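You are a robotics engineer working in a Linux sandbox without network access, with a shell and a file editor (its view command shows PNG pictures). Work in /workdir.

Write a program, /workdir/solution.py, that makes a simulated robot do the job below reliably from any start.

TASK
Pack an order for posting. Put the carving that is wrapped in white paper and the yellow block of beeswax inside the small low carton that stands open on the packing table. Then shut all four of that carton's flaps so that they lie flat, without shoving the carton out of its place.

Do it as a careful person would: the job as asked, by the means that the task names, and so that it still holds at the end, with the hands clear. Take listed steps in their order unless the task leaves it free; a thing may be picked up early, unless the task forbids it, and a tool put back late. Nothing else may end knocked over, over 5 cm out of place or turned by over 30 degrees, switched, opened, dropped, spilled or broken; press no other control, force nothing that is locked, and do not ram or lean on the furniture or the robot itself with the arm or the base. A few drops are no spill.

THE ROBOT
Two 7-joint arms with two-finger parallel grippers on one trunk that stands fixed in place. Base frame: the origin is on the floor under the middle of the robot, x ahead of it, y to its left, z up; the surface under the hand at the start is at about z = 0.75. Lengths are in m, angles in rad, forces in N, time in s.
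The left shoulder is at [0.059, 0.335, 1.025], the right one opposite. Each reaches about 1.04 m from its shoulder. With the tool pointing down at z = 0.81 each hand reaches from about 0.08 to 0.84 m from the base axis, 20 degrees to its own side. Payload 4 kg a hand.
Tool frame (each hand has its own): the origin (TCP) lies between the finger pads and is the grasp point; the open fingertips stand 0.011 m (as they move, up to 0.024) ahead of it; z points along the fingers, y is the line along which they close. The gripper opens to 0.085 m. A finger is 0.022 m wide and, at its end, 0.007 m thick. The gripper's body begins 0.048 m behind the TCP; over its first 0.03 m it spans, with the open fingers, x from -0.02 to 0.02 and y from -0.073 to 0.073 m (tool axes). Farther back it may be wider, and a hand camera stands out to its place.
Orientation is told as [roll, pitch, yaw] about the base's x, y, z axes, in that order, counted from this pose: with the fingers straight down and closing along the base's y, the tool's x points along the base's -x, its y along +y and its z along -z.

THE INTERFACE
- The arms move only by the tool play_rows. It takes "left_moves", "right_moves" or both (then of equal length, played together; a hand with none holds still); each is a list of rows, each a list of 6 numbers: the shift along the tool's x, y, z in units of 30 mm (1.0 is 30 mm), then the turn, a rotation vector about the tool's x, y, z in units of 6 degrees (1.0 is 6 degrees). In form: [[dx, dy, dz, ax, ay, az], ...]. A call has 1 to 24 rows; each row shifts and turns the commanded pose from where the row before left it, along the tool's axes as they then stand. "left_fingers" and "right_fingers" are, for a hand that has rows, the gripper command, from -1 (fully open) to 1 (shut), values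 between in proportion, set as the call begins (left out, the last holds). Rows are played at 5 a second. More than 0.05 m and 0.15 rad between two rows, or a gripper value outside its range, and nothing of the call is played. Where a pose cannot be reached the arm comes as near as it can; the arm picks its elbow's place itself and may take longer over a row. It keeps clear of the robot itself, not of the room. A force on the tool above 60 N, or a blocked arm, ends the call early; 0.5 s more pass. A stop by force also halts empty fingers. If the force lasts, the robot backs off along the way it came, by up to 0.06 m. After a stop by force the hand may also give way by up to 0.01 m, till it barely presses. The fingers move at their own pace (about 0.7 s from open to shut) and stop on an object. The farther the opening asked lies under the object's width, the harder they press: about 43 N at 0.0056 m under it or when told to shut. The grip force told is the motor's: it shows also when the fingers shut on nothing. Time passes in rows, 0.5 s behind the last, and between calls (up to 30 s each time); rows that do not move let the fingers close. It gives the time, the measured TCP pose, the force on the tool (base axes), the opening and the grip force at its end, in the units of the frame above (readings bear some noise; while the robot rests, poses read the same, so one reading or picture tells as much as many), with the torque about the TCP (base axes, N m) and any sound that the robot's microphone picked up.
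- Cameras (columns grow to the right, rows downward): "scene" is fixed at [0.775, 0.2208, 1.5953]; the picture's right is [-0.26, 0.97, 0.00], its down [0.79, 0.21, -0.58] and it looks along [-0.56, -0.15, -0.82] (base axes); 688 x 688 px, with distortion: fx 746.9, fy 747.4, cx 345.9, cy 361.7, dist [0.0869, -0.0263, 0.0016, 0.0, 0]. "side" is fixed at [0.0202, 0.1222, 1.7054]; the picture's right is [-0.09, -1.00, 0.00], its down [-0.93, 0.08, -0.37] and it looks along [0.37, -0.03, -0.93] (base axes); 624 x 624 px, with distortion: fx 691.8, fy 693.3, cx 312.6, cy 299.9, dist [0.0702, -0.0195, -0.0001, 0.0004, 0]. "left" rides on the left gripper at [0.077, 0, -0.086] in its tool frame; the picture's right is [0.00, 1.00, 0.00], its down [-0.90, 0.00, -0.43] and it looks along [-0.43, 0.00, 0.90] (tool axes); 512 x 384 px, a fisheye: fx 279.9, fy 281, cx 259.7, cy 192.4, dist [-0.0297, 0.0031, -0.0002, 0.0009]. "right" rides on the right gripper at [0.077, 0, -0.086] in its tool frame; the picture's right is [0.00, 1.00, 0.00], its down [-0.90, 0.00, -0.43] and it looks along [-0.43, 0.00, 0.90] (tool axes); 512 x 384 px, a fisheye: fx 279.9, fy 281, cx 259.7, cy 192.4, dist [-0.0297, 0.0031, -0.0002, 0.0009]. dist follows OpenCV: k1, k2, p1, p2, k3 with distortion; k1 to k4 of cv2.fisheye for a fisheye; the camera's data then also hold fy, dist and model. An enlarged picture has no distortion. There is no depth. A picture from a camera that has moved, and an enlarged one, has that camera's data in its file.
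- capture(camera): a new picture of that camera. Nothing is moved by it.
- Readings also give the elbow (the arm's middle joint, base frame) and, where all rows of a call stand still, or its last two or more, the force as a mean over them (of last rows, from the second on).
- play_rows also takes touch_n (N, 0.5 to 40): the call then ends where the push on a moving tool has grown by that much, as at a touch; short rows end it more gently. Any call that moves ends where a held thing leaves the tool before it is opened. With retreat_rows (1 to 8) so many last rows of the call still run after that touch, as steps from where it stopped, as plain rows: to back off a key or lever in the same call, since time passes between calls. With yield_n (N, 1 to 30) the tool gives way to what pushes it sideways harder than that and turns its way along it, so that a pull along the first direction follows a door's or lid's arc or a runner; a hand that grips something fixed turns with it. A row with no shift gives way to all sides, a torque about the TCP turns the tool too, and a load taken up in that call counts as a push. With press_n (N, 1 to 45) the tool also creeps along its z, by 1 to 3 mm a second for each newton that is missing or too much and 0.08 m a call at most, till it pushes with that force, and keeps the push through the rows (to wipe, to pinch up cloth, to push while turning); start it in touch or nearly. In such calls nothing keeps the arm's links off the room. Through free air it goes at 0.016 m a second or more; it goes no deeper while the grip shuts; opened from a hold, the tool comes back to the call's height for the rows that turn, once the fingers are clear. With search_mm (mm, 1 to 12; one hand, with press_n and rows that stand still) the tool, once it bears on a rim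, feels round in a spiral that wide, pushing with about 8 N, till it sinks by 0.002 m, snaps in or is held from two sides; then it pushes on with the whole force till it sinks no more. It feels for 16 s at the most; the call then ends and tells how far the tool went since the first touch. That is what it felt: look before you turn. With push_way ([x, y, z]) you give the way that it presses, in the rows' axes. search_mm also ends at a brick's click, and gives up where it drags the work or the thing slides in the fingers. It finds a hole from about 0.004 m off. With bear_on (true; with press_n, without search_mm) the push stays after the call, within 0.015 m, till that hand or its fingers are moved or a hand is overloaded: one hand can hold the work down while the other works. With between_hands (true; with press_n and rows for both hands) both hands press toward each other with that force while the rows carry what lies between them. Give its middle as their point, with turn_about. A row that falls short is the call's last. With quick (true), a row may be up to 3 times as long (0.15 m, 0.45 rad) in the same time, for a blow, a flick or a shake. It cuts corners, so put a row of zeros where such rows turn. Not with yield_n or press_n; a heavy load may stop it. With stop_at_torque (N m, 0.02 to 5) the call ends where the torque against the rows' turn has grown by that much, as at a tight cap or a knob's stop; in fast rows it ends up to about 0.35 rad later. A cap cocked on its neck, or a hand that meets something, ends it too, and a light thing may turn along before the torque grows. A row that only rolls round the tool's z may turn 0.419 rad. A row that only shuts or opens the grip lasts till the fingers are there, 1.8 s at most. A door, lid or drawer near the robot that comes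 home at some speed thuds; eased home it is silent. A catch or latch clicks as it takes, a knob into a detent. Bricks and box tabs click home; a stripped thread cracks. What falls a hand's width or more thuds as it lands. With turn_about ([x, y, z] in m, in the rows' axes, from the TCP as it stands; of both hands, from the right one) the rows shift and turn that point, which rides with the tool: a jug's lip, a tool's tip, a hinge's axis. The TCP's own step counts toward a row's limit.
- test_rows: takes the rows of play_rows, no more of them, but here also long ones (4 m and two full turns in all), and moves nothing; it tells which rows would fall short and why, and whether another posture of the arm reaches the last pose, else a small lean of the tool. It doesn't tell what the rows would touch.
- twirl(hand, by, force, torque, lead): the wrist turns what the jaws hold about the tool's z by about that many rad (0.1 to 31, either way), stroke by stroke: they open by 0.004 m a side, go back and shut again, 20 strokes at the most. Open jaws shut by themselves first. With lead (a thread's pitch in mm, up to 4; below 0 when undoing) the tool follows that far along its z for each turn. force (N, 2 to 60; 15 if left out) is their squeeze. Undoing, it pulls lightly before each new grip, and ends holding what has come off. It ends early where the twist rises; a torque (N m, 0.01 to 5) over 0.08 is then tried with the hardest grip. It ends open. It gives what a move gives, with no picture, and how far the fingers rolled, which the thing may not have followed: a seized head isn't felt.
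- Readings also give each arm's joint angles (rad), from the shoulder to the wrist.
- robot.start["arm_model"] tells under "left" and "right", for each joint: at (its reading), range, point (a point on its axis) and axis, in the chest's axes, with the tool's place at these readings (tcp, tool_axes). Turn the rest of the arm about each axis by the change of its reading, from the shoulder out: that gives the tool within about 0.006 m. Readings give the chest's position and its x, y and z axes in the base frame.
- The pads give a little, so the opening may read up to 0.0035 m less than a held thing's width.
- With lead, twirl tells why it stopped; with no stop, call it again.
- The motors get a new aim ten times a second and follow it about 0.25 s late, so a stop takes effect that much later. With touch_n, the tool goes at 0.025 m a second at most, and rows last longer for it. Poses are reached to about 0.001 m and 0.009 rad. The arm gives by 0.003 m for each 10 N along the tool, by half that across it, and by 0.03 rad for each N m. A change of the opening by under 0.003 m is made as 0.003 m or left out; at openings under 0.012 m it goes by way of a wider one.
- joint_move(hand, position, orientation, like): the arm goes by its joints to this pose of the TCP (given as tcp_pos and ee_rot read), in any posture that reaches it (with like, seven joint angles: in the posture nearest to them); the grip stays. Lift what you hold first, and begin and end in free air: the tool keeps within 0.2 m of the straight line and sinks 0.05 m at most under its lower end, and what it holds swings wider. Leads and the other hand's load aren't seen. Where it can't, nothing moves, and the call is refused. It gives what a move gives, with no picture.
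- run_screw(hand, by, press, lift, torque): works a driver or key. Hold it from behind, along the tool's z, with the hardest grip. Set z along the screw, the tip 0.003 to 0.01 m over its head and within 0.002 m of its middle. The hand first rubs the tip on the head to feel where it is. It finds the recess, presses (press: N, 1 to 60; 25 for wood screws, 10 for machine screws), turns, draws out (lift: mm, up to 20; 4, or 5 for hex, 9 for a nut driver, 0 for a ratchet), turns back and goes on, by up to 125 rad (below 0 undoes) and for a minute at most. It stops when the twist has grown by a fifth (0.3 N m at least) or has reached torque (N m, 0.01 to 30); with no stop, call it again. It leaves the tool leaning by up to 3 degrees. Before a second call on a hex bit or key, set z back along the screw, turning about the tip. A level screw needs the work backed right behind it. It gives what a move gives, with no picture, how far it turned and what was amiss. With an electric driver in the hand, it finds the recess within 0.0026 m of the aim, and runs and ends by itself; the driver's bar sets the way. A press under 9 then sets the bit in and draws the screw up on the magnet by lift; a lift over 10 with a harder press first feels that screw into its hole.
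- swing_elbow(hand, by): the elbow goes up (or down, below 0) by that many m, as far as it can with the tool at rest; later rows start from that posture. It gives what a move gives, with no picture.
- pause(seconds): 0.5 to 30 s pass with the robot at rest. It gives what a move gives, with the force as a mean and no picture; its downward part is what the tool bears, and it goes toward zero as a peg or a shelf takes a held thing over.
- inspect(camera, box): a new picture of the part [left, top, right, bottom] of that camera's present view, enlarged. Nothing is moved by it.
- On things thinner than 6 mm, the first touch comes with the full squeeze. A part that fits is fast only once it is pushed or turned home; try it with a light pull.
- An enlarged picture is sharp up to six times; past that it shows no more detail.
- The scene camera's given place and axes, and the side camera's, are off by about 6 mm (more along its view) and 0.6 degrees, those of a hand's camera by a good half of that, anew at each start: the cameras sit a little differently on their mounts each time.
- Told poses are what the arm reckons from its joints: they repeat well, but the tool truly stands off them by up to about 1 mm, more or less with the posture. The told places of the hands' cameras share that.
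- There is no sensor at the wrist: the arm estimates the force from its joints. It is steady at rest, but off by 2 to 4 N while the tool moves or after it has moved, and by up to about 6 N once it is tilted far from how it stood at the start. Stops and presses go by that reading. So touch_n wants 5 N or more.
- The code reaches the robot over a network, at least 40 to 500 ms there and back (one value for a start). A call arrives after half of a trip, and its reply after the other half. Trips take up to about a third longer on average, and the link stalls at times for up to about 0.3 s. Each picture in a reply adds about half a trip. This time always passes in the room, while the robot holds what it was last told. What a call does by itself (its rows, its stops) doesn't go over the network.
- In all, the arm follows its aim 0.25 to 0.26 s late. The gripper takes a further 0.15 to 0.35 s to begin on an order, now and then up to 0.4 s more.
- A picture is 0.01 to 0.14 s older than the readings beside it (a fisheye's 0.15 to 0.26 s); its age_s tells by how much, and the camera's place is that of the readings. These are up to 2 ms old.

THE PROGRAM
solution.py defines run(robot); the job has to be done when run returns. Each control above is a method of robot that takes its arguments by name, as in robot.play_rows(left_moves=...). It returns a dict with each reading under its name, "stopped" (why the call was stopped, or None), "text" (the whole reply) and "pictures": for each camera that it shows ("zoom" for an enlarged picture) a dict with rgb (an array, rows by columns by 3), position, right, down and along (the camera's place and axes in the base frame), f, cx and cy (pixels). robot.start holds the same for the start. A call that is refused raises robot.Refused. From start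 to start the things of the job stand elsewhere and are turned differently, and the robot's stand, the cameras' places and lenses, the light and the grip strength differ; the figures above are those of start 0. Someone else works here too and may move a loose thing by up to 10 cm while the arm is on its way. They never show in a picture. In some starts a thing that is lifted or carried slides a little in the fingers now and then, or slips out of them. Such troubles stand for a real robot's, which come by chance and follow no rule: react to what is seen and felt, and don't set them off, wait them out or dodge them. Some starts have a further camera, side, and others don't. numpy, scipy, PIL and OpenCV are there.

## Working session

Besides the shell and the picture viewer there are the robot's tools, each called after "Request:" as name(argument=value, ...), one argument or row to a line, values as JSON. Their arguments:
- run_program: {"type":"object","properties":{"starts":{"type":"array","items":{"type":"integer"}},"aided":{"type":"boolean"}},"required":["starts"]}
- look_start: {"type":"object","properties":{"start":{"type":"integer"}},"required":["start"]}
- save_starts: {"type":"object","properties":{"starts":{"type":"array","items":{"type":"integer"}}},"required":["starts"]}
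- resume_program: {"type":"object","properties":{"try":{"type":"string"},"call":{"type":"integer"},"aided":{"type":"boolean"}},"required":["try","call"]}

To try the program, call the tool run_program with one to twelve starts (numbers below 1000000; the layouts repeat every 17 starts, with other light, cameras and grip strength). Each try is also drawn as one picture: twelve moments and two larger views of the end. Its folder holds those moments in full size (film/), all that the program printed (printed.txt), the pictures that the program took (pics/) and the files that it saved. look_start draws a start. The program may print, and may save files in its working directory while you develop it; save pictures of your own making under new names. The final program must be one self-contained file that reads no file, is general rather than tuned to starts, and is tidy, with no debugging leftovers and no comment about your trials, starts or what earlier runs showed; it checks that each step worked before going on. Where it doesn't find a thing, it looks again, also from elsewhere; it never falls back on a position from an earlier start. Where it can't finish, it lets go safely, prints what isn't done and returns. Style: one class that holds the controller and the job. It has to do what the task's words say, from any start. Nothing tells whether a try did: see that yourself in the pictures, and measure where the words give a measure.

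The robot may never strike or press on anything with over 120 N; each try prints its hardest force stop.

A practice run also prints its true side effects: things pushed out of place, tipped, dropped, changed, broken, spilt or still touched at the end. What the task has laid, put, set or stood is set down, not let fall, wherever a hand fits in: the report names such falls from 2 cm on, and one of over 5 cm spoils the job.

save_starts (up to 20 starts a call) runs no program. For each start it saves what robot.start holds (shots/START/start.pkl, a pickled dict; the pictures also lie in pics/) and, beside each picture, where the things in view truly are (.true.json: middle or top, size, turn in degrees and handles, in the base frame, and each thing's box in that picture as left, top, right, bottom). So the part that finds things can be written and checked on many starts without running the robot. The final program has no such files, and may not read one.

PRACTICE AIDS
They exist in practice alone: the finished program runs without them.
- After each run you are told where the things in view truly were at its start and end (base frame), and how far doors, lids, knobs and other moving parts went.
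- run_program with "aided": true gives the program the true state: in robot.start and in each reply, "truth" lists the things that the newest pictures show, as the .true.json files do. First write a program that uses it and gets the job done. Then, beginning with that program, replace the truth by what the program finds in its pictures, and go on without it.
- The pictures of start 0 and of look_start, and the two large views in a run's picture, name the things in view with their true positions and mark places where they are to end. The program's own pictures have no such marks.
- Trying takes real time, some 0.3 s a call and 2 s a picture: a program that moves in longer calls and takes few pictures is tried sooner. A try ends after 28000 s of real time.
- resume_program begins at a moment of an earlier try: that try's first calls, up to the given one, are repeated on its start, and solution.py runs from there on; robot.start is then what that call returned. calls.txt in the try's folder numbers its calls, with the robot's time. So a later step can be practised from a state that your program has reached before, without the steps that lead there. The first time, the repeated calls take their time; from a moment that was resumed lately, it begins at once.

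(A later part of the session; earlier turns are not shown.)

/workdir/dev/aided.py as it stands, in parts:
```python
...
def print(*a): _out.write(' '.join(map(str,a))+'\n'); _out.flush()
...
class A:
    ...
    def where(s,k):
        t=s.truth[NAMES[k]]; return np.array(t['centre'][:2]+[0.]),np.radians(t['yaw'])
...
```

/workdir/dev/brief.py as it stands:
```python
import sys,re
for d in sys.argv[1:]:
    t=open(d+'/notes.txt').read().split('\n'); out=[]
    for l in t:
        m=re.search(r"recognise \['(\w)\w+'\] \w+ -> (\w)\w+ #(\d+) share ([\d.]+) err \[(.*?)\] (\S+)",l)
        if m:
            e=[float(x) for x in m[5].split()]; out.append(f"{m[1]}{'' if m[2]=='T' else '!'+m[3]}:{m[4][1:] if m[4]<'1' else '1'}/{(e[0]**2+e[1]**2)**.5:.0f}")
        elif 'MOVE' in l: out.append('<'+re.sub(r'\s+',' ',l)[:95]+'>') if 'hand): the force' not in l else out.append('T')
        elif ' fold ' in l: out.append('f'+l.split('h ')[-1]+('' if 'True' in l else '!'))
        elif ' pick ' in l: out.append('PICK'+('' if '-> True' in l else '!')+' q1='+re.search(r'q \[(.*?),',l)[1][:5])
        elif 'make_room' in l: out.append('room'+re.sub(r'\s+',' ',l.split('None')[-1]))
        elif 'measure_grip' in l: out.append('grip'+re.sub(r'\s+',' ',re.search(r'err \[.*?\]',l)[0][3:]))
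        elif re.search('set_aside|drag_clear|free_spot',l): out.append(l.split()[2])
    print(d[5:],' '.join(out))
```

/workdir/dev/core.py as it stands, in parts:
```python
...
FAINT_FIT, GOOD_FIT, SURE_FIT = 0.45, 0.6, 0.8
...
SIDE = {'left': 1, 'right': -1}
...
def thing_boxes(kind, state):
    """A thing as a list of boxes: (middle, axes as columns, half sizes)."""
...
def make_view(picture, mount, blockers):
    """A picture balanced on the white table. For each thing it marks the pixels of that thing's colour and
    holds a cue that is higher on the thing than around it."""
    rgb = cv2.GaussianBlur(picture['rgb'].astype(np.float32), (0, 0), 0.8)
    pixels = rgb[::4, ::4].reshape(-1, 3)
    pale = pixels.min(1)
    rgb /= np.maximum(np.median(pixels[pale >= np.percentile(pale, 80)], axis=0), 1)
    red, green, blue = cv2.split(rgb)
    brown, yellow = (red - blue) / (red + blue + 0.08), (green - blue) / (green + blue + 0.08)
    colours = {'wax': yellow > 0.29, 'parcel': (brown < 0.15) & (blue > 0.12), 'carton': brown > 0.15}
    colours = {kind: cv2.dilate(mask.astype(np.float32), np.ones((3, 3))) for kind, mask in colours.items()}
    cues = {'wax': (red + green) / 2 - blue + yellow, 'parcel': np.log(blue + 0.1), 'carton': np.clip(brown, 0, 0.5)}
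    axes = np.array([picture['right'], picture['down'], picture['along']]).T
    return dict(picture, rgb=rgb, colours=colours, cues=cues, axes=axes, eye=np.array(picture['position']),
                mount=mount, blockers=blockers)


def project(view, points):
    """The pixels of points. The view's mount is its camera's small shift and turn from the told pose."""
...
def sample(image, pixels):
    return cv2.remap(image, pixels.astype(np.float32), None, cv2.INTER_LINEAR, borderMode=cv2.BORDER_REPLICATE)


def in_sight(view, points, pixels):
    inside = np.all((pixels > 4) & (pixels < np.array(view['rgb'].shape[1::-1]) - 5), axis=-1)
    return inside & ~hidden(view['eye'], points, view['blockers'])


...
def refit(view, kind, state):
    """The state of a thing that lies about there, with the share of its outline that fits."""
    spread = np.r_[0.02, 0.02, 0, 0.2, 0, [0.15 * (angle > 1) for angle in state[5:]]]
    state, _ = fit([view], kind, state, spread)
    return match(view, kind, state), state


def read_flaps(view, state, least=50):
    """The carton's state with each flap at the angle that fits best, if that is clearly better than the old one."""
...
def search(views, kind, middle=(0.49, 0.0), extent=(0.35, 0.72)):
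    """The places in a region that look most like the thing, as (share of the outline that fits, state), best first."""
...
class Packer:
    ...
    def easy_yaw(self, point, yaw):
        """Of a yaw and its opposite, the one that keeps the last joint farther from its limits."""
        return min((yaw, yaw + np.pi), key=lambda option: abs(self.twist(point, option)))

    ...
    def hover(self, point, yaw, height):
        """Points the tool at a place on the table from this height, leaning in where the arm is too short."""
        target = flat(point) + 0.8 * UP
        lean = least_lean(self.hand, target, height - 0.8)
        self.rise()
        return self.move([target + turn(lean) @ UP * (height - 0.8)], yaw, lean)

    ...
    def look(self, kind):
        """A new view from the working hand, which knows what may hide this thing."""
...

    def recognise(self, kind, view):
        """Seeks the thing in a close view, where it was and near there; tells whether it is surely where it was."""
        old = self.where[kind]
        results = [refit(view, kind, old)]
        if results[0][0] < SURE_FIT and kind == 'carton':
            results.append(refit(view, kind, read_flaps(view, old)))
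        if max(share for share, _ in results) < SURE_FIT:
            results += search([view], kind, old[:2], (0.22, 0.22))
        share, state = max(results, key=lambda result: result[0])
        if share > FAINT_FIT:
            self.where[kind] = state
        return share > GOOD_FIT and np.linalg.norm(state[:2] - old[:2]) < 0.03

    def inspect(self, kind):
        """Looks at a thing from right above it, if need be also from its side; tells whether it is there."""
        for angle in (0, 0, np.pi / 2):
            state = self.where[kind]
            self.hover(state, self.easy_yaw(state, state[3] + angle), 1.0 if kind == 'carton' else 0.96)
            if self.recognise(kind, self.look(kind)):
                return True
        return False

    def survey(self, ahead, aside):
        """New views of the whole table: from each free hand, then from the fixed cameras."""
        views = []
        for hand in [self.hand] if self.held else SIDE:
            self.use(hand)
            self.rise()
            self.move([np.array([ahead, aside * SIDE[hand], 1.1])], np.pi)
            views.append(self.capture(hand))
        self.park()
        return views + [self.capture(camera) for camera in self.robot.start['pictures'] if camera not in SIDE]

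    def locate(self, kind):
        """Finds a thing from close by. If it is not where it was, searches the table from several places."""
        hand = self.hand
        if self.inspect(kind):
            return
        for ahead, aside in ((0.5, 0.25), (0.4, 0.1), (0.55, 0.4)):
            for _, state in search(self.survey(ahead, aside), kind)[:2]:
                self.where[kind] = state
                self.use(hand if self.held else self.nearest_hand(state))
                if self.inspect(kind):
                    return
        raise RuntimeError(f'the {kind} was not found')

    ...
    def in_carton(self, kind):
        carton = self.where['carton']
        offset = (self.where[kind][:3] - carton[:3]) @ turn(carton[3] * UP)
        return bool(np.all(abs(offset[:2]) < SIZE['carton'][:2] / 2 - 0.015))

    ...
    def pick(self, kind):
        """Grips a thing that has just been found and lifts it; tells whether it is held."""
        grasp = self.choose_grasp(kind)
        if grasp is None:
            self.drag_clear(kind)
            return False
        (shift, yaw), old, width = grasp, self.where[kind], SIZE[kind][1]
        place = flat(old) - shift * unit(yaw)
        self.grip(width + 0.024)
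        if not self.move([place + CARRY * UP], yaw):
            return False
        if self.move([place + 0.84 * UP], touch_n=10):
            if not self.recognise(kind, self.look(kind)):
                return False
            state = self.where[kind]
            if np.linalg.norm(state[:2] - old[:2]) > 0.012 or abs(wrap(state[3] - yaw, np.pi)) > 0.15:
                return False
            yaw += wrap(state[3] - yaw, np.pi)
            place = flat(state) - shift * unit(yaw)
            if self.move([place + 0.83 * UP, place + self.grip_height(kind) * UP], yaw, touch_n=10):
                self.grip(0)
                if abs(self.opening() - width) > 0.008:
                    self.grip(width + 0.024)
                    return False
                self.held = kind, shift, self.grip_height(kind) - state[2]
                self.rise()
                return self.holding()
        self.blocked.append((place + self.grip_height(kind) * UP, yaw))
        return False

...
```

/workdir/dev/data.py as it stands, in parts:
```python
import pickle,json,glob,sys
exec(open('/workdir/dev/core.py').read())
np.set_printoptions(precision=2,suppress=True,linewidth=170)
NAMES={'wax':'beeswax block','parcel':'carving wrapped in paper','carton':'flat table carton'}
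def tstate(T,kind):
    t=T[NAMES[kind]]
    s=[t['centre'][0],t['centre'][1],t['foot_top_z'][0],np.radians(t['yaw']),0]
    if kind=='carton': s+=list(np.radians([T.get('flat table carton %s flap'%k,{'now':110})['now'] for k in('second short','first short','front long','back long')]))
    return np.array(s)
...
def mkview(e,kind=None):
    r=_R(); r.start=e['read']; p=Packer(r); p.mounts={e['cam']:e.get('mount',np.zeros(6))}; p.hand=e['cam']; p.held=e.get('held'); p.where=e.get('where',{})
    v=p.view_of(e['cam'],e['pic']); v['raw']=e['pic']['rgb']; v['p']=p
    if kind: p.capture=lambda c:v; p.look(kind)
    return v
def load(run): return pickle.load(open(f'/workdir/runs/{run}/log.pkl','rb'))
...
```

View /workdir/dev/t.png

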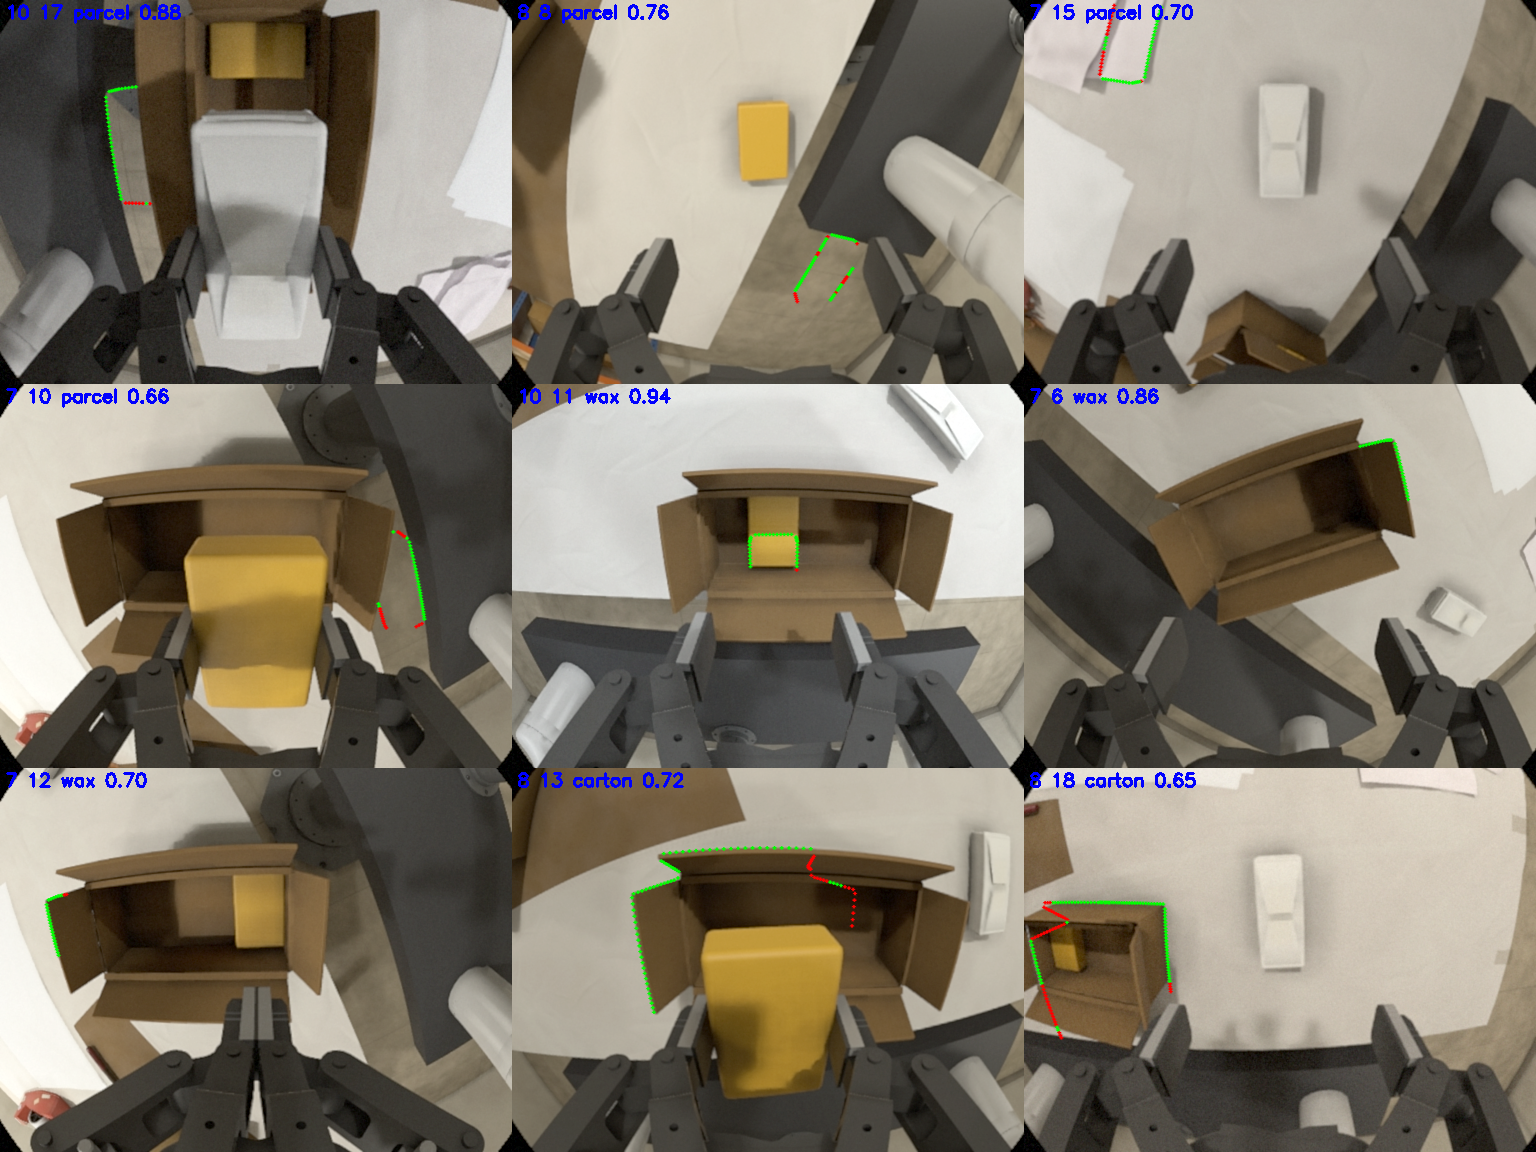

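```bash
cd /workdir; cat > /tmp/w.py <<'E'
import sys; sys.path.insert(0,'/workdir/dev')
from data import *
g=np.stack(np.meshgrid(np.linspace(-.85,.85,25),np.linspace(-.85,.85,25),[1.0]),-1).reshape(-1,3)
for run in ('009_start8','009_start7','009_start9','009_start10','008_start15'):
    L=load(run); S={'carton':[], 'wax':[], 'waxin':[], 'parcel':[], 'parcelin':[]}
    for n,e in enumerate(L):
        if e['cam'] not in SIDE or n<6 or e['held'] or 'shut' in e['tag']: continue
        for k in ('carton','wax','parcel'):
            if NAMES[k] not in e['truth']: continue
            T=tstate(e['truth'],k); tcp=np.array(e['read'][e['cam']+'_tcp_pos'])
            if np.linalg.norm(tcp[:2]-T[:2])>0.1: continue
            v=mkview(e,k)
            for m,a,h in thing_boxes(k,T)[slice(2,None,2) if k=='carton' else slice(None)]:
                P=(m+(g*h)@a.T); px=project(v,P); ok=in_sight(v,P,px)
                if ok.sum()<20: continue
                c=sample(v['rgb'],px[ok][None])[0]; S[k+('in' if T[2]>0.752 and k!='carton' else '')].append(c)
    o=run[4:]
    for k,c in S.items():
        if not c: continue
        r,gg,b=np.concatenate(c).T; y=(gg-b)/(gg+b+.08); br=(r-b)/(r+b+.08); cue=(r+gg)/2-b+y
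        o+=f' | {k} '+(f'y{np.percentile(y,[5,50,95])} cue{np.percentile(cue,[5,50,95])}' if k[0]!='p' else f'br{np.percentile(br,[5,50,95])} b{np.percentile(b,[5,50,95])}')
    print(o)
E
python3 /tmp/w.py
```

```text
start8 | carton y[0.22 0.25 0.29] cue[0.35 0.4  0.44] | wax y[0.5  0.51 0.53] cue[1.16 1.18 1.21] | waxin y[0.34 0.45 0.56] cue[0.5  0.76 1.05] | parcel br[-0.03 -0.01  0.01] b[0.78 1.06 1.15] | parcelin br[0.03 0.04 0.08] b[0.2  0.68 0.74]
start7 | carton y[0.19 0.23 0.3 ] cue[0.33 0.39 0.44] | wax y[0.44 0.47 0.49] cue[0.91 1.11 1.14] | waxin y[0.37 0.45 0.54] cue[0.72 0.9  1.05] | parcel br[-0.    0.01  0.04] b[0.53 0.9  1.05] | parcelin br[-0.01 -0.    0.04] b[0.29 0.88 0.98]
start9 | carton y[0.19 0.22 0.26] cue[0.31 0.37 0.42] | wax y[0.45 0.48 0.51] cue[1.09 1.13 1.16] | waxin y[0.37 0.45 0.5 ] cue[0.72 0.9  1.01] | parcel br[-0.02 -0.01  0.  ] b[0.89 1.08 1.13] | parcelin br[-0.02 -0.    0.02] b[0.35 0.91 1.03]
start10 | carton y[0.18 0.22 0.25] cue[0.3  0.36 0.41] | wax y[0.44 0.46 0.48] cue[0.91 1.08 1.1 ] | waxin y[0.34 0.42 0.5 ] cue[0.6  0.75 0.98] | parcel br[-0.01  0.    0.02] b[0.68 0.96 1.05] | parcelin br[-0.01 -0.01  0.01] b[0.59 0.89 1.01]
start15 | carton y[0.2  0.24 0.29] cue[0.34 0.4  0.43] | wax y[0.49 0.51 0.54] cue[1.06 1.1  1.15] | waxin y[0.37 0.44 0.53] cue[0.65 0.8  1.03] | parcel br[-0.02 -0.01  0.  ] b[0.93 1.07 1.15] | parcelin br[-0.01 -0.    0.02] b[0.47 0.9  1.01]
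```

```bash
cd /workdir; python3 - <<'E'
s=open('dev/core.py').read()
old=s[s.index("    brown, yellow = "):s.index("    axes = np.array([picture['right']")]
new='''    brown = (red - blue) / (red + blue + 0.08)
    yellow = (green - blue) / (green + blue + 0.08) + (red + green) / 2 - blue
    colours = {'wax': yellow > 0.5, 'parcel': (brown < 0.11) & (blue > 0.12), 'carton': brown > 0.15}
    colours = {kind: cv2.dilate(mask.astype(np.float32), np.ones((3, 3))) for kind, mask in colours.items()}
    cues = {'wax': yellow, 'parcel': np.log(blue + 0.1), 'carton': np.clip(brown, 0, 0.5)}
'''
s=s.replace(old,new)
s=s.replace("results += search([view], kind, old[:2], (0.22, 0.22))","results += search([view], kind, old[:2], (0.22, 0.22))[:1]")
open('dev/core.py','w').write(s)
E
cat > /tmp/w.py <<'E'
import sys; sys.path.insert(0,'/workdir/dev')
from data import *
R=[]; TR=[]
for run in ('009_start8','009_start7','009_start9','009_start10','008_start15'):
    L=load(run)
    for n,e in enumerate(L):
        if e['cam'] not in SIDE or n<6 or n>24 or 'carton' not in e['where']: continue
        tcp=np.array(e['read'][e['cam']+'_tcp_pos'])
        for k in ('parcel','wax'):
            if NAMES[k] not in e['truth'] or e['held'] or 'shut' in e['tag']: continue
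            v=mkview(e,k); T=tstate(e['truth'],k)
            sh,s=search([v],k,tcp[:2],(0.22,0.22))[0]; d=np.linalg.norm(T[:2]-tcp[:2])
            if np.linalg.norm(s[:2]-T[:2])>0.015: R.append((k,round(sh,2),run[9:],n,s[:2].round(2).tolist(),round(float(d),2)))
            else: TR.append((k,round(sh,2),run[9:],n,round(float(d),2)))
for k in ('parcel','wax'):
    print(k,'false',[r[1:] for r in sorted([r for r in R if r[0]==k],key=lambda r:-r[1])[:7]])
    print(k,'missed near',[r[1:] for r in R if r[0]==k and r[-1]<0.2])
    print(k,'true',[r[1:] for r in sorted([r for r in TR if r[0]==k],key=lambda r:r[1])[:8]],sum(r[0]==k for r in TR))
E
python3 /tmp/w.py
```

```text
parcel false [(0.79, '8', 17, [0.26, -0.01], 0.24), (0.68, '10', 14, [0.25, -0.18], 0.21), (0.66, '8', 20, [0.26, -0.15], 0.31), (0.62, '15', 14, [0.3, -0.32], 0.2), (0.6, '7', 12, [0.29, 0.19], 0.37), (0.59, '9', 13, [0.22, -0.09], 0.24), (0.56, '8', 6, [0.26, -0.15], 0.24)]
parcel missed near []
parcel true [(0.36, '10', 7, 0.21), (0.49, '10', 6, 0.21), (0.54, '8', 19, 0.08), (0.63, '10', 13, 0.21), (0.79, '15', 13, 0.2), (0.83, '9', 18, 0.0), (0.84, '15', 6, 0.21), (0.85, '7', 18, 0.0)] 28
wax false [(0.46, '7', 6, [0.47, -0.03], 0.24), (0.1, '15', 15, [0.33, -0.12], 0.27), (0.05, '15', 16, [0.34, -0.09], 0.27), (0.03, '8', 19, [0.45, -0.08], 0.3), (0.02, '8', 18, [0.43, -0.08], 0.3), (0.0, '8', 6, [0.19, -0.25], 0.42), (0.0, '8', 7, [0.19, -0.25], 0.42)]
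wax missed near []
wax true [(0.43, '10', 15, 0.27), (0.43, '15', 7, 0.2), (0.62, '9', 18, 0.09), (0.66, '9', 11, 0.0), (0.68, '7', 11, 0.0), (0.77, '7', 18, 0.09), (0.78, '8', 20, 0.06), (0.78, '8', 24, 0.09)] 46
```

```bash
cd /workdir; python3 - <<'E'
s=open('dev/core.py').read()
old=s[s.index("    def recognise(self"):s.index("    def survey(self")]
new='''    def recognise(self, kind, view):
        """Seeks the thing in a close view, where it was and near there; tells how well it fits its old place."""
        old = self.where[kind]
        results = [refit(view, kind, old)]
        if results[0][0] < SURE_FIT and kind == 'carton':
            results.append(refit(view, kind, read_flaps(view, old)))
        if max(share for share, _ in results) < SURE_FIT:
            results += search([view], kind, old[:2], (0.22, 0.22))[:1]
        share, state = max(results, key=lambda result: result[0])
        if share > FAINT_FIT:
            self.where[kind] = state
        return share if np.linalg.norm(state[:2] - old[:2]) < 0.03 else 0.0

    def inspect(self, kind, bar):
        """Looks at a thing from right above it, if need be also from its side; tells whether it is there."""
        for angle in (0, 0, np.pi / 2):
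            state = self.where[kind]
            self.hover(state, self.easy_yaw(state, state[3] + angle), 1.0 if kind == 'carton' else 0.96)
            if self.recognise(kind, self.look(kind)) > (GOOD_FIT if self.in_carton(kind) else bar):
                return True
        return False

'''
s=s.replace(old,new)
s=s.replace('''        if self.inspect(kind):
            return
        for ahead, aside in ((0.5, 0.25), (0.4, 0.1), (0.55, 0.4)):''','''        if self.inspect(kind, SURE_FIT):
            return
        for ahead, aside, bar in ((0.5, 0.25, SURE_FIT), (0.4, 0.1, SURE_FIT), (0.55, 0.4, GOOD_FIT)):''')
s=s.replace("                if self.inspect(kind):\n","                if self.inspect(kind, bar):\n")
s=s.replace("if not self.recognise(kind, self.look(kind)):","if self.recognise(kind, self.look(kind)) < GOOD_FIT:")
open('dev/core.py','w').write(s)
s=open('dev/brief.py').read()
s=s.replace(r"-> (\w)\w+ #",r"-> ([\d.]+) #").replace("m[2]=='T'","float(m[2])>0.8")
open('dev/brief.py','w').write(s)
E
cp dev/core.py solution.py
```

```text
(no output)
```

Request:
run_program(
  starts=[11],
)

```text
start 11: the program ran to its end; ended at 219 s after 84 calls; force stops 0; side effects: none; picture: runs/010_start11/film.png
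truly, at the start (base frame, m): carving wrapped in paper middle [0.546, -0.357, 0.766], turned -99.0 degrees; flat table carton top [0.497, -0.128, 0.753], turned -32.0 degrees; beeswax block middle [0.299, 0.259, 0.762], turned -85.0 degrees; flat table carton first short flap middle [0.41, -0.073, 0.841], turned to 110.0 degrees (shut 0.0, open 110.0); flat table carton second short flap middle [0.584, -0.183, 0.841], turned to 110.0 degrees (shut 0.0, open 110.0); flat table carton front long flap middle [0.466, -0.177, 0.846], turned to 110.0 degrees (shut 0.0, open 110.0); flat table carton back long flap middle [0.528, -0.079, 0.846], turned to 110.0 degrees (shut 0.0, open 110.0); flat table carton middle [0.497, -0.128, 0.783], turned -32.0 degrees; pale pink wrapping sheet middle [0.732, -0.43, 0.755], its own corners [[0.853, -0.498, 0.751], [0.843, -0.342, 0.763], [0.613, -0.361, 0.758], [0.623, -0.515, 0.756]], 100% lying open
truly, at the end (base frame, m): carving wrapped in paper middle [0.519, -0.142, 0.77], turned 148.0 degrees; flat table carton top [0.497, -0.128, 0.753], turned -32.0 degrees; beeswax block middle [0.444, -0.094, 0.766], turned -122.0 degrees; flat table carton first short flap middle [0.437, -0.09, 0.818], turned to -0.0 degrees (shut 0.0, open 110.0); flat table carton second short flap middle [0.557, -0.165, 0.818], turned to -0.0 degrees (shut 0.0, open 110.0); flat table carton front long flap middle [0.484, -0.15, 0.823], turned to -0.0 degrees (shut 0.0, open 110.0); flat table carton back long flap middle [0.511, -0.106, 0.823], turned to -0.0 degrees (shut 0.0, open 110.0); tall table carton back long flap middle [0.663, 0.342, 0.899], turned to -0.0 degrees (shut 0.0, open 110.0); tall table carton first short flap middle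 [0.67, 0.287, 0.894], turned to -0.0 degrees (shut 0.0, open 110.0); tall table carton front long flap middle [0.719, 0.311, 0.899], turned to -0.0 degrees (shut 0.0, open 110.0)
truly, parts that move: flat table carton first short flap turns from 0 (shut) to 110 (open) degrees: 110 at the start, -0 to 110 on the way, -0 at the end; flat table carton second short flap turns from 0 (shut) to 110 (open) degrees: 110 at the start, -0 to 110 on the way, -0 at the end; flat table carton front long flap turns from 0 (shut) to 110 (open) degrees: 110 at the start, -0 to 153.7 on the way, -0 at the end; flat table carton back long flap turns from 0 (shut) to 110 (open) degrees: 110 at the start, -0 to 149 on the way, -0 at the end; tall table carton back long flap turns from 0 (shut) to 110 (open) degrees: -0 at the start, -0 to -0 on the way, -0 at the end; tall table carton second short flap turns from 0 (shut) to 110 (open) degrees: -0 at the start, -0 to -0 on the way, -0 at the end; tall table carton first short flap turns from 0 (shut) to 110 (open) degrees: -0 at the start, -0 to -0 on the way, -0 at the end; tall table carton front long flap turns from 0 (shut) to 110 (open) degrees: -0 at the start, -0 to -0 on the way, -0 at the end
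The beeswax and the carving are in the carton, and its four flaps are shut.
```

```bash
cd /workdir; cp dev/core.py dev/core_v1.py; cp dev/wrap.py solution.py
```

```text
(no output)
```

Request:
run_program(
  starts=[14,16,21,22,23,29],
  aided=true,
)

```text
start 14: the program ran to its end; ended at 202 s after 84 calls; force stops 0; side effects: none; picture: runs/011_start14/film.png
truly, at the start (base frame, m): carving wrapped in paper middle [0.509, -0.16, 0.766], turned -47.0 degrees; flat table carton top [0.414, 0.066, 0.753], turned 4.0 degrees; beeswax block middle [0.41, 0.464, 0.762], turned -94.0 degrees; flat table carton first short flap middle [0.311, 0.058, 0.841], turned to 110.0 degrees (shut 0.0, open 110.0); flat table carton second short flap middle [0.517, 0.074, 0.841], turned to 110.0 degrees (shut 0.0, open 110.0); flat table carton front long flap middle [0.418, 0.008, 0.846], turned to 110.0 degrees (shut 0.0, open 110.0); flat table carton back long flap middle [0.41, 0.124, 0.846], turned to 110.0 degrees (shut 0.0, open 110.0); flat table carton middle [0.414, 0.066, 0.783], turned 4.0 degrees; tall table carton first short flap middle [0.72, 0.337, 0.894], turned to -0.0 degrees (shut 0.0, open 110.0); tall table carton back long flap middle [0.713, 0.391, 0.899], turned to -0.0 degrees (shut 0.0, open 110.0); tall table carton front long flap middle [0.769, 0.361, 0.899], turned to -0.0 degrees (shut 0.0, open 110.0)
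truly, at the end (base frame, m): carving wrapped in paper middle [0.441, 0.067, 0.77], turned 4.0 degrees; flat table carton top [0.414, 0.066, 0.753], turned 4.0 degrees; beeswax block middle [0.35, 0.061, 0.766], turned 95.0 degrees; flat table carton first short flap middle [0.343, 0.061, 0.818], turned to -0.0 degrees (shut 0.0, open 110.0); flat table carton second short flap middle [0.485, 0.072, 0.818], turned to -0.0 degrees (shut 0.0, open 110.0); flat table carton front long flap middle [0.416, 0.041, 0.823], turned to -0.0 degrees (shut 0.0, open 110.0); flat table carton back long flap middle [0.412, 0.092, 0.823], turned to -0.0 degrees (shut 0.0, open 110.0); tall table carton back long flap middle [0.713, 0.391, 0.899], turned to -0.0 degrees (shut 0.0, open 110.0); tall table carton first short flap middle [0.72, 0.337, 0.894], turned to -0.0 degrees (shut 0.0, open 110.0); tall table carton second short flap middle [0.762, 0.415, 0.894], turned to -0.0 degrees (shut 0.0, open 110.0); tall table carton front long flap middle [0.769, 0.361, 0.899], turned to -0.0 degrees (shut 0.0, open 110.0)
truly, parts that move: flat table carton first short flap turns from 0 (shut) to 110 (open) degrees: 110 at the start, -0 to 110 on the way, -0 at the end; flat table carton second short flap turns from 0 (shut) to 110 (open) degrees: 110 at the start, -0 to 110 on the way, -0 at the end; flat table carton front long flap turns from 0 (shut) to 110 (open) degrees: 110 at the start, -0 to 153.4 on the way, -0 at the end; flat table carton back long flap turns from 0 (shut) to 110 (open) degrees: 110 at the start, -0 to 142.2 on the way, -0 at the end; tall table carton first short flap turns from 0 (shut) to 110 (open) degrees: -0 at the start, -0 to -0 on the way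, -0 at the end; tall table carton back long flap turns from 0 (shut) to 110 (open) degrees: -0 at the start, -0 to -0 on the way, -0 at the end; tall table carton front long flap turns from 0 (shut) to 110 (open) degrees: -0 at the start, -0 to -0 on the way, -0 at the end; tall table carton second short flap turns from 0 (shut) to 110 (open) degrees: -0 at the start, -0 to -0 on the way, -0 at the end
The beeswax and the carving are in the carton, and its four flaps are shut.

start 16: the program ran to its end; ended at 182 s after 84 calls; force stops 0; side effects: none; picture: runs/011_start16/film.png
truly, at the start (base frame, m): carving wrapped in paper middle [0.365, -0.29, 0.766], turned 128.0 degrees; flat table carton top [0.4, 0.033, 0.753], turned 22.0 degrees; beeswax block middle [0.36, 0.253, 0.762], turned 173.0 degrees; flat table carton first short flap middle [0.304, -0.005, 0.841], turned to 110.0 degrees (shut 0.0, open 110.0); flat table carton second short flap middle [0.496, 0.071, 0.841], turned to 110.0 degrees (shut 0.0, open 110.0); flat table carton front long flap middle [0.421, -0.021, 0.846], turned to 110.0 degrees (shut 0.0, open 110.0); flat table carton back long flap middle [0.379, 0.087, 0.846], turned to 110.0 degrees (shut 0.0, open 110.0); tall table carton first short flap middle [0.62, 0.237, 0.894], turned to -0.0 degrees (shut 0.0, open 110.0); tall table carton back long flap middle [0.613, 0.292, 0.899], turned to -0.0 degrees (shut 0.0, open 110.0); tall table carton front long flap middle [0.669, 0.261, 0.899], turned to -0.0 degrees (shut 0.0, open 110.0); tall table carton second short flap middle [0.662, 0.316, 0.894], turned to -0.0 degrees (shut 0.0, open 110.0); flat table carton middle [0.4, 0.033,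 0.783], turned 22.0 degrees; tall table carton middle [0.641, 0.276, 0.821], turned 62.0 degrees; white wrapping sheet middle [0.747, -0.119, 0.751], its own corners [[0.817, -0.358, 0.751], [0.936, 0.045, 0.751], [0.677, 0.121, 0.752], [0.558, -0.282, 0.75]], 100% lying open; white wrapping sheet middle [0.756, -0.128, 0.751], its own corners [[0.836, -0.364, 0.751], [0.938, 0.044, 0.751], [0.676, 0.109, 0.751], [0.574, -0.299, 0.75]], 100% lying open; white wrapping sheet middle [0.765, -0.122, 0.75], its own corners [[0.856, -0.354, 0.75], [0.939, 0.057, 0.75], [0.674, 0.111, 0.75], [0.591, -0.301, 0.75]], 100% lying open
truly, at the end (base frame, m): carving wrapped in paper middle [0.422, 0.041, 0.77], turned -159.0 degrees; flat table carton top [0.4, 0.033, 0.753], turned 21.0 degrees; beeswax block middle [0.339, 0.01, 0.766], turned 112.0 degrees; flat table carton first short flap middle [0.334, 0.007, 0.818], turned to -0.0 degrees (shut 0.0, open 110.0); flat table carton second short flap middle [0.466, 0.059, 0.818], turned to -0.0 degrees (shut 0.0, open 110.0); flat table carton front long flap middle [0.41, 0.009, 0.823], turned to -0.0 degrees (shut 0.0, open 110.0); flat table carton back long flap middle [0.391, 0.057, 0.823], turned to -0.0 degrees (shut 0.0, open 110.0); tall table carton back long flap middle [0.613, 0.292, 0.899], turned to -0.0 degrees (shut 0.0, open 110.0); tall table carton second short flap middle [0.662, 0.316, 0.894], turned to -0.0 degrees (shut 0.0, open 110.0); tall table carton first short flap middle [0.62, 0.237, 0.894], turned to -0.0 degrees (shut 0.0, open 110.0); tall table carton front long flap middle [0.669, 0.261, 0.899], turned to -0.0 degrees (shut 0.0, open 110.0); pale pink wrapping sheet middle [0.682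, -0.48, 0.755], its own corners [[0.803, -0.549, 0.751], [0.793, -0.392, 0.763], [0.563, -0.411, 0.758], [0.573, -0.565, 0.756]], 100% lying open; pale pink wrapping sheet middle [0.704, -0.51, 0.764], its own corners [[0.769, -0.635, 0.764], [0.795, -0.406, 0.776], [0.638, -0.388, 0.781], [0.613, -0.615, 0.75]], 100% lying open
truly, parts that move: flat table carton first short flap turns from 0 (shut) to 110 (open) degrees: 110 at the start, -0 to 110 on the way, -0 at the end; flat table carton second short flap turns from 0 (shut) to 110 (open) degrees: 110 at the start, -0 to 110 on the way, -0 at the end; flat table carton front long flap turns from 0 (shut) to 110 (open) degrees: 110 at the start, -0 to 153.6 on the way, -0 at the end; flat table carton back long flap turns from 0 (shut) to 110 (open) degrees: 110 at the start, -0 to 153.1 on the way, -0 at the end; tall table carton first short flap turns from 0 (shut) to 110 (open) degrees: -0 at the start, -0 to -0 on the way, -0 at the end; tall table carton back long flap turns from 0 (shut) to 110 (open) degrees: -0 at the start, -0 to -0 on the way, -0 at the end; tall table carton front long flap turns from 0 (shut) to 110 (open) degrees: -0 at the start, -0 to -0 on the way, -0 at the end; tall table carton second short flap turns from 0 (shut) to 110 (open) degrees: -0 at the start, -0 to -0 on the way, -0 at the end
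The beeswax and the carving are in the carton, and its four flaps are shut.

start 21: the program ran to its end; ended at 300 s after 138 calls; force stops 0; side effects: none; picture: runs/011_start21/film.png
truly, at the start (base frame, m): carving wrapped in paper middle [0.447, -0.455, 0.766], turned -9.0 degrees; flat table carton top [0.418, 0.026, 0.753], turned 8.0 degrees; beeswax block middle [0.498, 0.187, 0.762], turned 156.0 degrees; flat table carton first short flap middle [0.316, 0.013, 0.841], turned to 110.0 degrees (shut 0.0, open 110.0); flat table carton second short flap middle [0.52, 0.039, 0.841], turned to 110.0 degrees (shut 0.0, open 110.0); flat table carton front long flap middle [0.426, -0.032, 0.846], turned to 110.0 degrees (shut 0.0, open 110.0); flat table carton back long flap middle [0.41, 0.084, 0.846], turned to 110.0 degrees (shut 0.0, open 110.0); tall table carton first short flap middle [0.67, 0.237, 0.894], turned to -0.0 degrees (shut 0.0, open 110.0); tall table carton back long flap middle [0.663, 0.291, 0.899], turned to -0.0 degrees (shut 0.0, open 110.0); tall table carton front long flap middle [0.719, 0.261, 0.899], turned to -0.0 degrees (shut 0.0, open 110.0); tall table carton second short flap middle [0.712, 0.315, 0.894], turned to -0.0 degrees (shut 0.0, open 110.0); tall table carton middle [0.691, 0.276, 0.821], turned 61.0 degrees; flat table carton middle [0.418, 0.026, 0.783], turned 8.0 degrees; dark red pen middle [0.677, 0.063, 0.757], turned 78.0 degrees
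truly, at the end (base frame, m): carving wrapped in paper middle [0.444, 0.029, 0.77], turned 8.0 degrees; flat table carton top [0.418, 0.027, 0.753], turned 8.0 degrees; beeswax block middle [0.355, 0.018, 0.766], turned 99.0 degrees; flat table carton first short flap middle [0.348, 0.017, 0.818], turned to -0.0 degrees (shut 0.0, open 110.0); flat table carton second short flap middle [0.489, 0.037, 0.818], turned to -0.0 degrees (shut 0.0, open 110.0); flat table carton front long flap middle [0.422, 0.001, 0.823], turned to -0.0 degrees (shut 0.0, open 110.0); flat table carton back long flap middle [0.415, 0.053, 0.823], turned to -0.0 degrees (shut 0.0, open 110.0); tall table carton back long flap middle [0.665, 0.295, 0.899], turned to -0.0 degrees (shut 0.0, open 110.0); tall table carton second short flap middle [0.715, 0.318, 0.894], turned to -0.0 degrees (shut 0.0, open 110.0); tall table carton first short flap middle [0.671, 0.24, 0.894], turned to -0.0 degrees (shut 0.0, open 110.0)
truly, parts that move: flat table carton first short flap turns from 0 (shut) to 110 (open) degrees: 110 at the start, -0 to 110 on the way, -0 at the end; flat table carton second short flap turns from 0 (shut) to 110 (open) degrees: 110 at the start, -0 to 110 on the way, -0 at the end; flat table carton front long flap turns from 0 (shut) to 110 (open) degrees: 110 at the start, -0 to 153.6 on the way, -0 at the end; flat table carton back long flap turns from 0 (shut) to 110 (open) degrees: 110 at the start, -0 to 145.5 on the way, -0 at the end; tall table carton first short flap turns from 0 (shut) to 110 (open) degrees: -0 at the start, -0 to -0 on the way, -0 at the end; tall table carton back long flap turns from 0 (shut) to 110 (open) degrees: -0 at the start, -0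 to -0 on the way, -0 at the end; tall table carton front long flap turns from 0 (shut) to 110 (open) degrees: -0 at the start, -0 to -0 on the way, -0 at the end; tall table carton second short flap turns from 0 (shut) to 110 (open) degrees: -0 at the start, -0 to -0 on the way, -0 at the end
The beeswax and the carving are in the carton, and its four flaps are shut.

start 22: the program ran to its end; ended at 207 s after 98 calls; force stops 0; side effects: none; picture: runs/011_start22/film.png
truly, at the start (base frame, m): carving wrapped in paper middle [0.45, -0.268, 0.766], turned -17.0 degrees; flat table carton top [0.403, 0.198, 0.753], turned -74.0 degrees; beeswax block middle [0.416, 0.416, 0.762], turned -38.0 degrees; flat table carton first short flap middle [0.374, 0.297, 0.841], turned to 110.0 degrees (shut 0.0, open 110.0); flat table carton second short flap middle [0.432, 0.099, 0.841], turned to 110.0 degrees (shut 0.0, open 110.0); flat table carton front long flap middle [0.347, 0.182, 0.846], turned to 110.0 degrees (shut 0.0, open 110.0); flat table carton back long flap middle [0.459, 0.214, 0.846], turned to 110.0 degrees (shut 0.0, open 110.0); flat table carton middle [0.403, 0.198, 0.783], turned -74.0 degrees; tall table carton back long flap middle [0.663, 0.341, 0.899], turned to -0.0 degrees (shut 0.0, open 110.0); tall table carton first short flap middle [0.67, 0.287, 0.894], turned to -0.0 degrees (shut 0.0, open 110.0); tall table carton second short flap middle [0.712, 0.365, 0.894], turned to -0.0 degrees (shut 0.0, open 110.0); tall table carton front long flap middle [0.719, 0.311, 0.899], turned to -0.0 degrees (shut 0.0, open 110.0); tall table carton middle [0.691, 0.326, 0.821], turned 61.0 degrees; dark red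 pen middle [0.677, 0.113, 0.757], turned 78.0 degrees
truly, at the end (base frame, m): carving wrapped in paper middle [0.409, 0.172, 0.77], turned 106.0 degrees; flat table carton top [0.403, 0.198, 0.753], turned -74.0 degrees; beeswax block middle [0.384, 0.261, 0.766], turned 15.0 degrees; flat table carton first short flap middle [0.383, 0.267, 0.818], turned to -0.0 degrees (shut 0.0, open 110.0); flat table carton second short flap middle [0.423, 0.13, 0.818], turned to -0.0 degrees (shut 0.0, open 110.0); flat table carton front long flap middle [0.378, 0.191, 0.823], turned to -0.0 degrees (shut 0.0, open 110.0); flat table carton back long flap middle [0.428, 0.206, 0.823], turned to -0.0 degrees (shut 0.0, open 110.0); tall table carton back long flap middle [0.663, 0.341, 0.899], turned to -0.0 degrees (shut 0.0, open 110.0); tall table carton second short flap middle [0.712, 0.365, 0.894], turned to -0.0 degrees (shut 0.0, open 110.0); tall table carton first short flap middle [0.67, 0.287, 0.894], turned to -0.0 degrees (shut 0.0, open 110.0); tall table carton front long flap middle [0.719, 0.311, 0.899], turned to -0.0 degrees (shut 0.0, open 110.0)
truly, parts that move: flat table carton first short flap turns from 0 (shut) to 110 (open) degrees: 110 at the start, -0 to 110 on the way, -0 at the end; flat table carton second short flap turns from 0 (shut) to 110 (open) degrees: 110 at the start, -0 to 110 on the way, -0 at the end; flat table carton front long flap turns from 0 (shut) to 110 (open) degrees: 110 at the start, -0 to 153.9 on the way, -0 at the end; flat table carton back long flap turns from 0 (shut) to 110 (open) degrees: 110 at the start, -0 to 149.2 on the way, -0 at the end; tall table carton back long flap turns from 0 (shut) to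 110 (open) degrees: -0 at the start, -0 to -0 on the way, -0 at the end; tall table carton first short flap turns from 0 (shut) to 110 (open) degrees: -0 at the start, -0 to -0 on the way, -0 at the end; tall table carton second short flap turns from 0 (shut) to 110 (open) degrees: -0 at the start, -0 to -0 on the way, -0 at the end; tall table carton front long flap turns from 0 (shut) to 110 (open) degrees: -0 at the start, -0 to -0 on the way, -0 at the end
The beeswax and the carving are in the carton, and its four flaps are shut.

start 23: the program ran to its end; ended at 209 s after 85 calls; force stops 0; side effects: none; picture: runs/011_start23/film.png
truly, at the start (base frame, m): carving wrapped in paper middle [0.452, -0.187, 0.766], turned -96.0 degrees; flat table carton top [0.433, 0.053, 0.753], turned -73.0 degrees; beeswax block middle [0.523, 0.226, 0.762], turned -85.0 degrees; flat table carton first short flap middle [0.403, 0.152, 0.841], turned to 110.0 degrees (shut 0.0, open 110.0); flat table carton second short flap middle [0.463, -0.046, 0.841], turned to 110.0 degrees (shut 0.0, open 110.0); flat table carton front long flap middle [0.377, 0.036, 0.846], turned to 110.0 degrees (shut 0.0, open 110.0); flat table carton back long flap middle [0.489, 0.07, 0.846], turned to 110.0 degrees (shut 0.0, open 110.0); tall table carton first short flap middle [0.67, 0.287, 0.894], turned to -0.0 degrees (shut 0.0, open 110.0); tall table carton back long flap middle [0.663, 0.341, 0.899], turned to -0.0 degrees (shut 0.0, open 110.0); flat table carton middle [0.433, 0.053, 0.783], turned -73.0 degrees; tall table carton front long flap middle [0.719, 0.311, 0.899], turned to -0.0 degrees (shut 0.0, open 110.0); tall table carton second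 short flap middle [0.712, 0.365, 0.894], turned to -0.0 degrees (shut 0.0, open 110.0); tall table carton middle [0.691, 0.326, 0.821], turned 61.0 degrees; dark red pen middle [0.677, 0.113, 0.757], turned 78.0 degrees
truly, at the end (base frame, m): carving wrapped in paper middle [0.441, 0.029, 0.77], turned 107.0 degrees; flat table carton top [0.433, 0.053, 0.753], turned -73.0 degrees; beeswax block middle [0.415, 0.117, 0.766], turned 16.0 degrees; flat table carton first short flap middle [0.412, 0.121, 0.818], turned to -0.0 degrees (shut 0.0, open 110.0); flat table carton second short flap middle [0.454, -0.014, 0.818], turned to -0.0 degrees (shut 0.0, open 110.0); flat table carton front long flap middle [0.408, 0.046, 0.823], turned to -0.0 degrees (shut 0.0, open 110.0); flat table carton back long flap middle [0.458, 0.061, 0.823], turned to -0.0 degrees (shut 0.0, open 110.0); tall table carton back long flap middle [0.663, 0.341, 0.899], turned to -0.0 degrees (shut 0.0, open 110.0); tall table carton second short flap middle [0.712, 0.365, 0.894], turned to -0.0 degrees (shut 0.0, open 110.0); tall table carton first short flap middle [0.67, 0.287, 0.894], turned to -0.0 degrees (shut 0.0, open 110.0); tall table carton front long flap middle [0.719, 0.311, 0.899], turned to -0.0 degrees (shut 0.0, open 110.0)
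truly, parts that move: flat table carton first short flap turns from 0 (shut) to 110 (open) degrees: 110 at the start, -0 to 110 on the way, -0 at the end; flat table carton second short flap turns from 0 (shut) to 110 (open) degrees: 110 at the start, -0 to 110 on the way, -0 at the end; flat table carton front long flap turns from 0 (shut) to 110 (open) degrees: 110 at the start, -0 to 153.1 on the way, -0 at the end; flat table carton back long flap turns from 0 (shut) to 110 (open) degrees: 110 at the start, -0 to 152.4 on the way, -0 at the end; tall table carton first short flap turns from 0 (shut) to 110 (open) degrees: -0 at the start, -0 to -0 on the way, -0 at the end; tall table carton back long flap turns from 0 (shut) to 110 (open) degrees: -0 at the start, -0 to -0 on the way, -0 at the end; tall table carton front long flap turns from 0 (shut) to 110 (open) degrees: -0 at the start, -0 to -0 on the way, -0 at the end; tall table carton second short flap turns from 0 (shut) to 110 (open) degrees: -0 at the start, -0 to -0 on the way, -0 at the end
The beeswax and the carving are in the carton, and its four flaps are shut.

start 29: the program ran to its end; ended at 170 s after 81 calls; force stops 0; side effects: none; picture: runs/011_start29/film.png
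truly, at the start (base frame, m): carving wrapped in paper middle [0.404, -0.303, 0.766], turned 22.0 degrees; flat table carton top [0.575, -0.206, 0.753], turned -75.0 degrees; beeswax block middle [0.373, 0.266, 0.762], turned -165.0 degrees; flat table carton first short flap middle [0.549, -0.106, 0.841], turned to 110.0 degrees (shut 0.0, open 110.0); flat table carton second short flap middle [0.601, -0.306, 0.841], turned to 110.0 degrees (shut 0.0, open 110.0); flat table carton front long flap middle [0.519, -0.221, 0.846], turned to 110.0 degrees (shut 0.0, open 110.0); flat table carton back long flap middle [0.631, -0.191, 0.846], turned to 110.0 degrees (shut 0.0, open 110.0); flat table carton middle [0.575, -0.206, 0.783], turned -75.0 degrees
truly, at the end (base frame, m): carving wrapped in paper middle [0.582, -0.228, 0.77], turned 103.0 degrees; flat table carton top [0.574, -0.206, 0.753], turned -76.0 degrees; beeswax block middle [0.559, -0.142, 0.766], turned -167.0 degrees; flat table carton first short flap middle [0.557, -0.137, 0.818], turned to -0.0 degrees (shut 0.0, open 110.0); flat table carton second short flap middle [0.592, -0.275, 0.818], turned to -0.0 degrees (shut 0.0, open 110.0); flat table carton front long flap middle [0.549, -0.213, 0.823], turned to -0.0 degrees (shut 0.0, open 110.0); flat table carton back long flap middle [0.6, -0.2, 0.823], turned to -0.0 degrees (shut 0.0, open 110.0); tall table carton back long flap middle [0.713, 0.341, 0.899], turned to -0.0 degrees (shut 0.0, open 110.0); tall table carton second short flap middle [0.762, 0.365, 0.894], turned to -0.0 degrees (shut 0.0, open 110.0); tall table carton first short flap middle [0.72, 0.287, 0.894], turned to -0.0 degrees (shut 0.0, open 110.0)
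truly, parts that move: flat table carton first short flap turns from 0 (shut) to 110 (open) degrees: 110 at the start, -0 to 110 on the way, -0 at the end; flat table carton second short flap turns from 0 (shut) to 110 (open) degrees: 110 at the start, -0 to 110 on the way, -0 at the end; flat table carton front long flap turns from 0 (shut) to 110 (open) degrees: 110 at the start, -0 to 146.1 on the way, -0 at the end; flat table carton back long flap turns from 0 (shut) to 110 (open) degrees: 110 at the start, -0 to 154.3 on the way, -0 at the end; tall table carton back long flap turns from 0 (shut) to 110 (open) degrees: -0 at the start, -0 to -0 on the way, -0 at the end; tall table carton second short flap turns from 0 (shut) to 110 (open) degrees: -0 at the start, -0 to -0 on the way, -0 at the end; tall table carton first short flap turns from 0 (shut) to 110 (open) degrees: -0 at the start, -0 to -0 on the way, -0 at the end; tall table carton front long flap turns from 0 (shut) to 110 (open) degrees: -0 at the start, -0 to -0 on the way, -0 at the end
The beeswax and the carving are in the carton, and its four flaps are shut.
```

```bash
cd /workdir; python3 dev/brief.py runs/011_*
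```

```text
011_start14 c:.93/5 w:1/2 w:1/2 PICK q1=-0.55 grip [0. 0.3 2.7] w:.91/2 w:.89/1 room [63.5 38.2] c:.82/4 p:1/3 p:.86/2 PICK q1=0.417 grip [ 2. -0.6 -1.2] p:.84/3 c:.94/3 T f1.2 T f1.4 T f1.0 T f1.0
011_start16 c:.84/0 w:1/1 w:1/2 PICK q1=-0.30 grip [-0.7 0.6 0.8] w:.90/1 w:.84/2 room [65.2 40.1] c:.90/5 p:1/2 p:.87/2 PICK q1=0.328 grip [2. 1.2 1.5] p:1/3 c:.82/2 T f2.5 T f2.3 T f2.2 T f2.1
011_start21 c!7:.74/1 w:.99/2 w:1/1 PICK! q1=0.033 c:.94/1 w!11:1/2 w:.98/2 T PICK! q1=0.028 c:.94/1 w:.95/2 T PICK! q1=0.028 c:.95/1 w:.97/2 T PICK! q1=0.035 c:.95/1 w:1/2 T PICK! q1=0.035 c:.94/1 w:.85/2 T PICK! q1=0.056 c:.94/1 w:.83/2 w:1/2 PICK q1=0.044 grip [-0.4 -1. 0.9] w:.94/2 w:.93/2 room [64. 38.3] c:.96/5 p:1/2 p:1/1 PICK q1=-0.16 grip [0.5 0.8 0.3] p:.87/1 c:.92/1 T f2.1 T f1.9 T f1.8 T f1.7
011_start22 c:.91/4 w:1/0 w:1/1 PICK! q1=-0.39 c:.98/0 w!11:1/0 w:1/1 w:1/1 PICK q1=-0.75 grip [0.2 0. 0.6] w:.85/1 w:.82/2 room [64.8 39.5] c:.98/7 p:1/1 p:.99/2 PICK q1=0.04 grip [ 0.3 -0. 0.4] p:.97/1 c:.90/2 < 77 156.8 MOVE short [0.382, 0.265, 0.837] [-0.1 0.1 6.8] None [-1.8, -1.8, 5.8] ([0.906, 1.131> f1.8 < 78 158.2 MOVE short [0.381, 0.265, 0.935] [ 0.4 0.1 -6.5] None [1.3, 0.0, -0.8] ([0.956, 1.098> T f2.0 T f1.7 T f1.9
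011_start23 c!7:.75/3 w:1/1 w:1/1 PICK q1=-0.26 grip [-1.7 -0.8 -3. ] w:.88/1 w:.80/0 room [66.2 40.8] c:1/9 p:.98/2 p:.99/2 PICK q1=0.541 grip [-1. 2.1 -0.1] p:.87/2 c:.90/2 T f2.3 T f2.1 T f1.9 T f2.0
011_start29 c:.99/5 w:1/1 w:.98/1 PICK q1=1.051 grip [2.1 0.3 1. ] w:.91/1 w:.83/1 room [66.2 40.3] c:.98/2 p:1/2 p!15:.76/1 PICK q1=-0.15 grip [ 1.2 -3.5 1.6] p:1/3 c:.98/1 T f1.8 T f1.9 T f1.7 T f1.8
```

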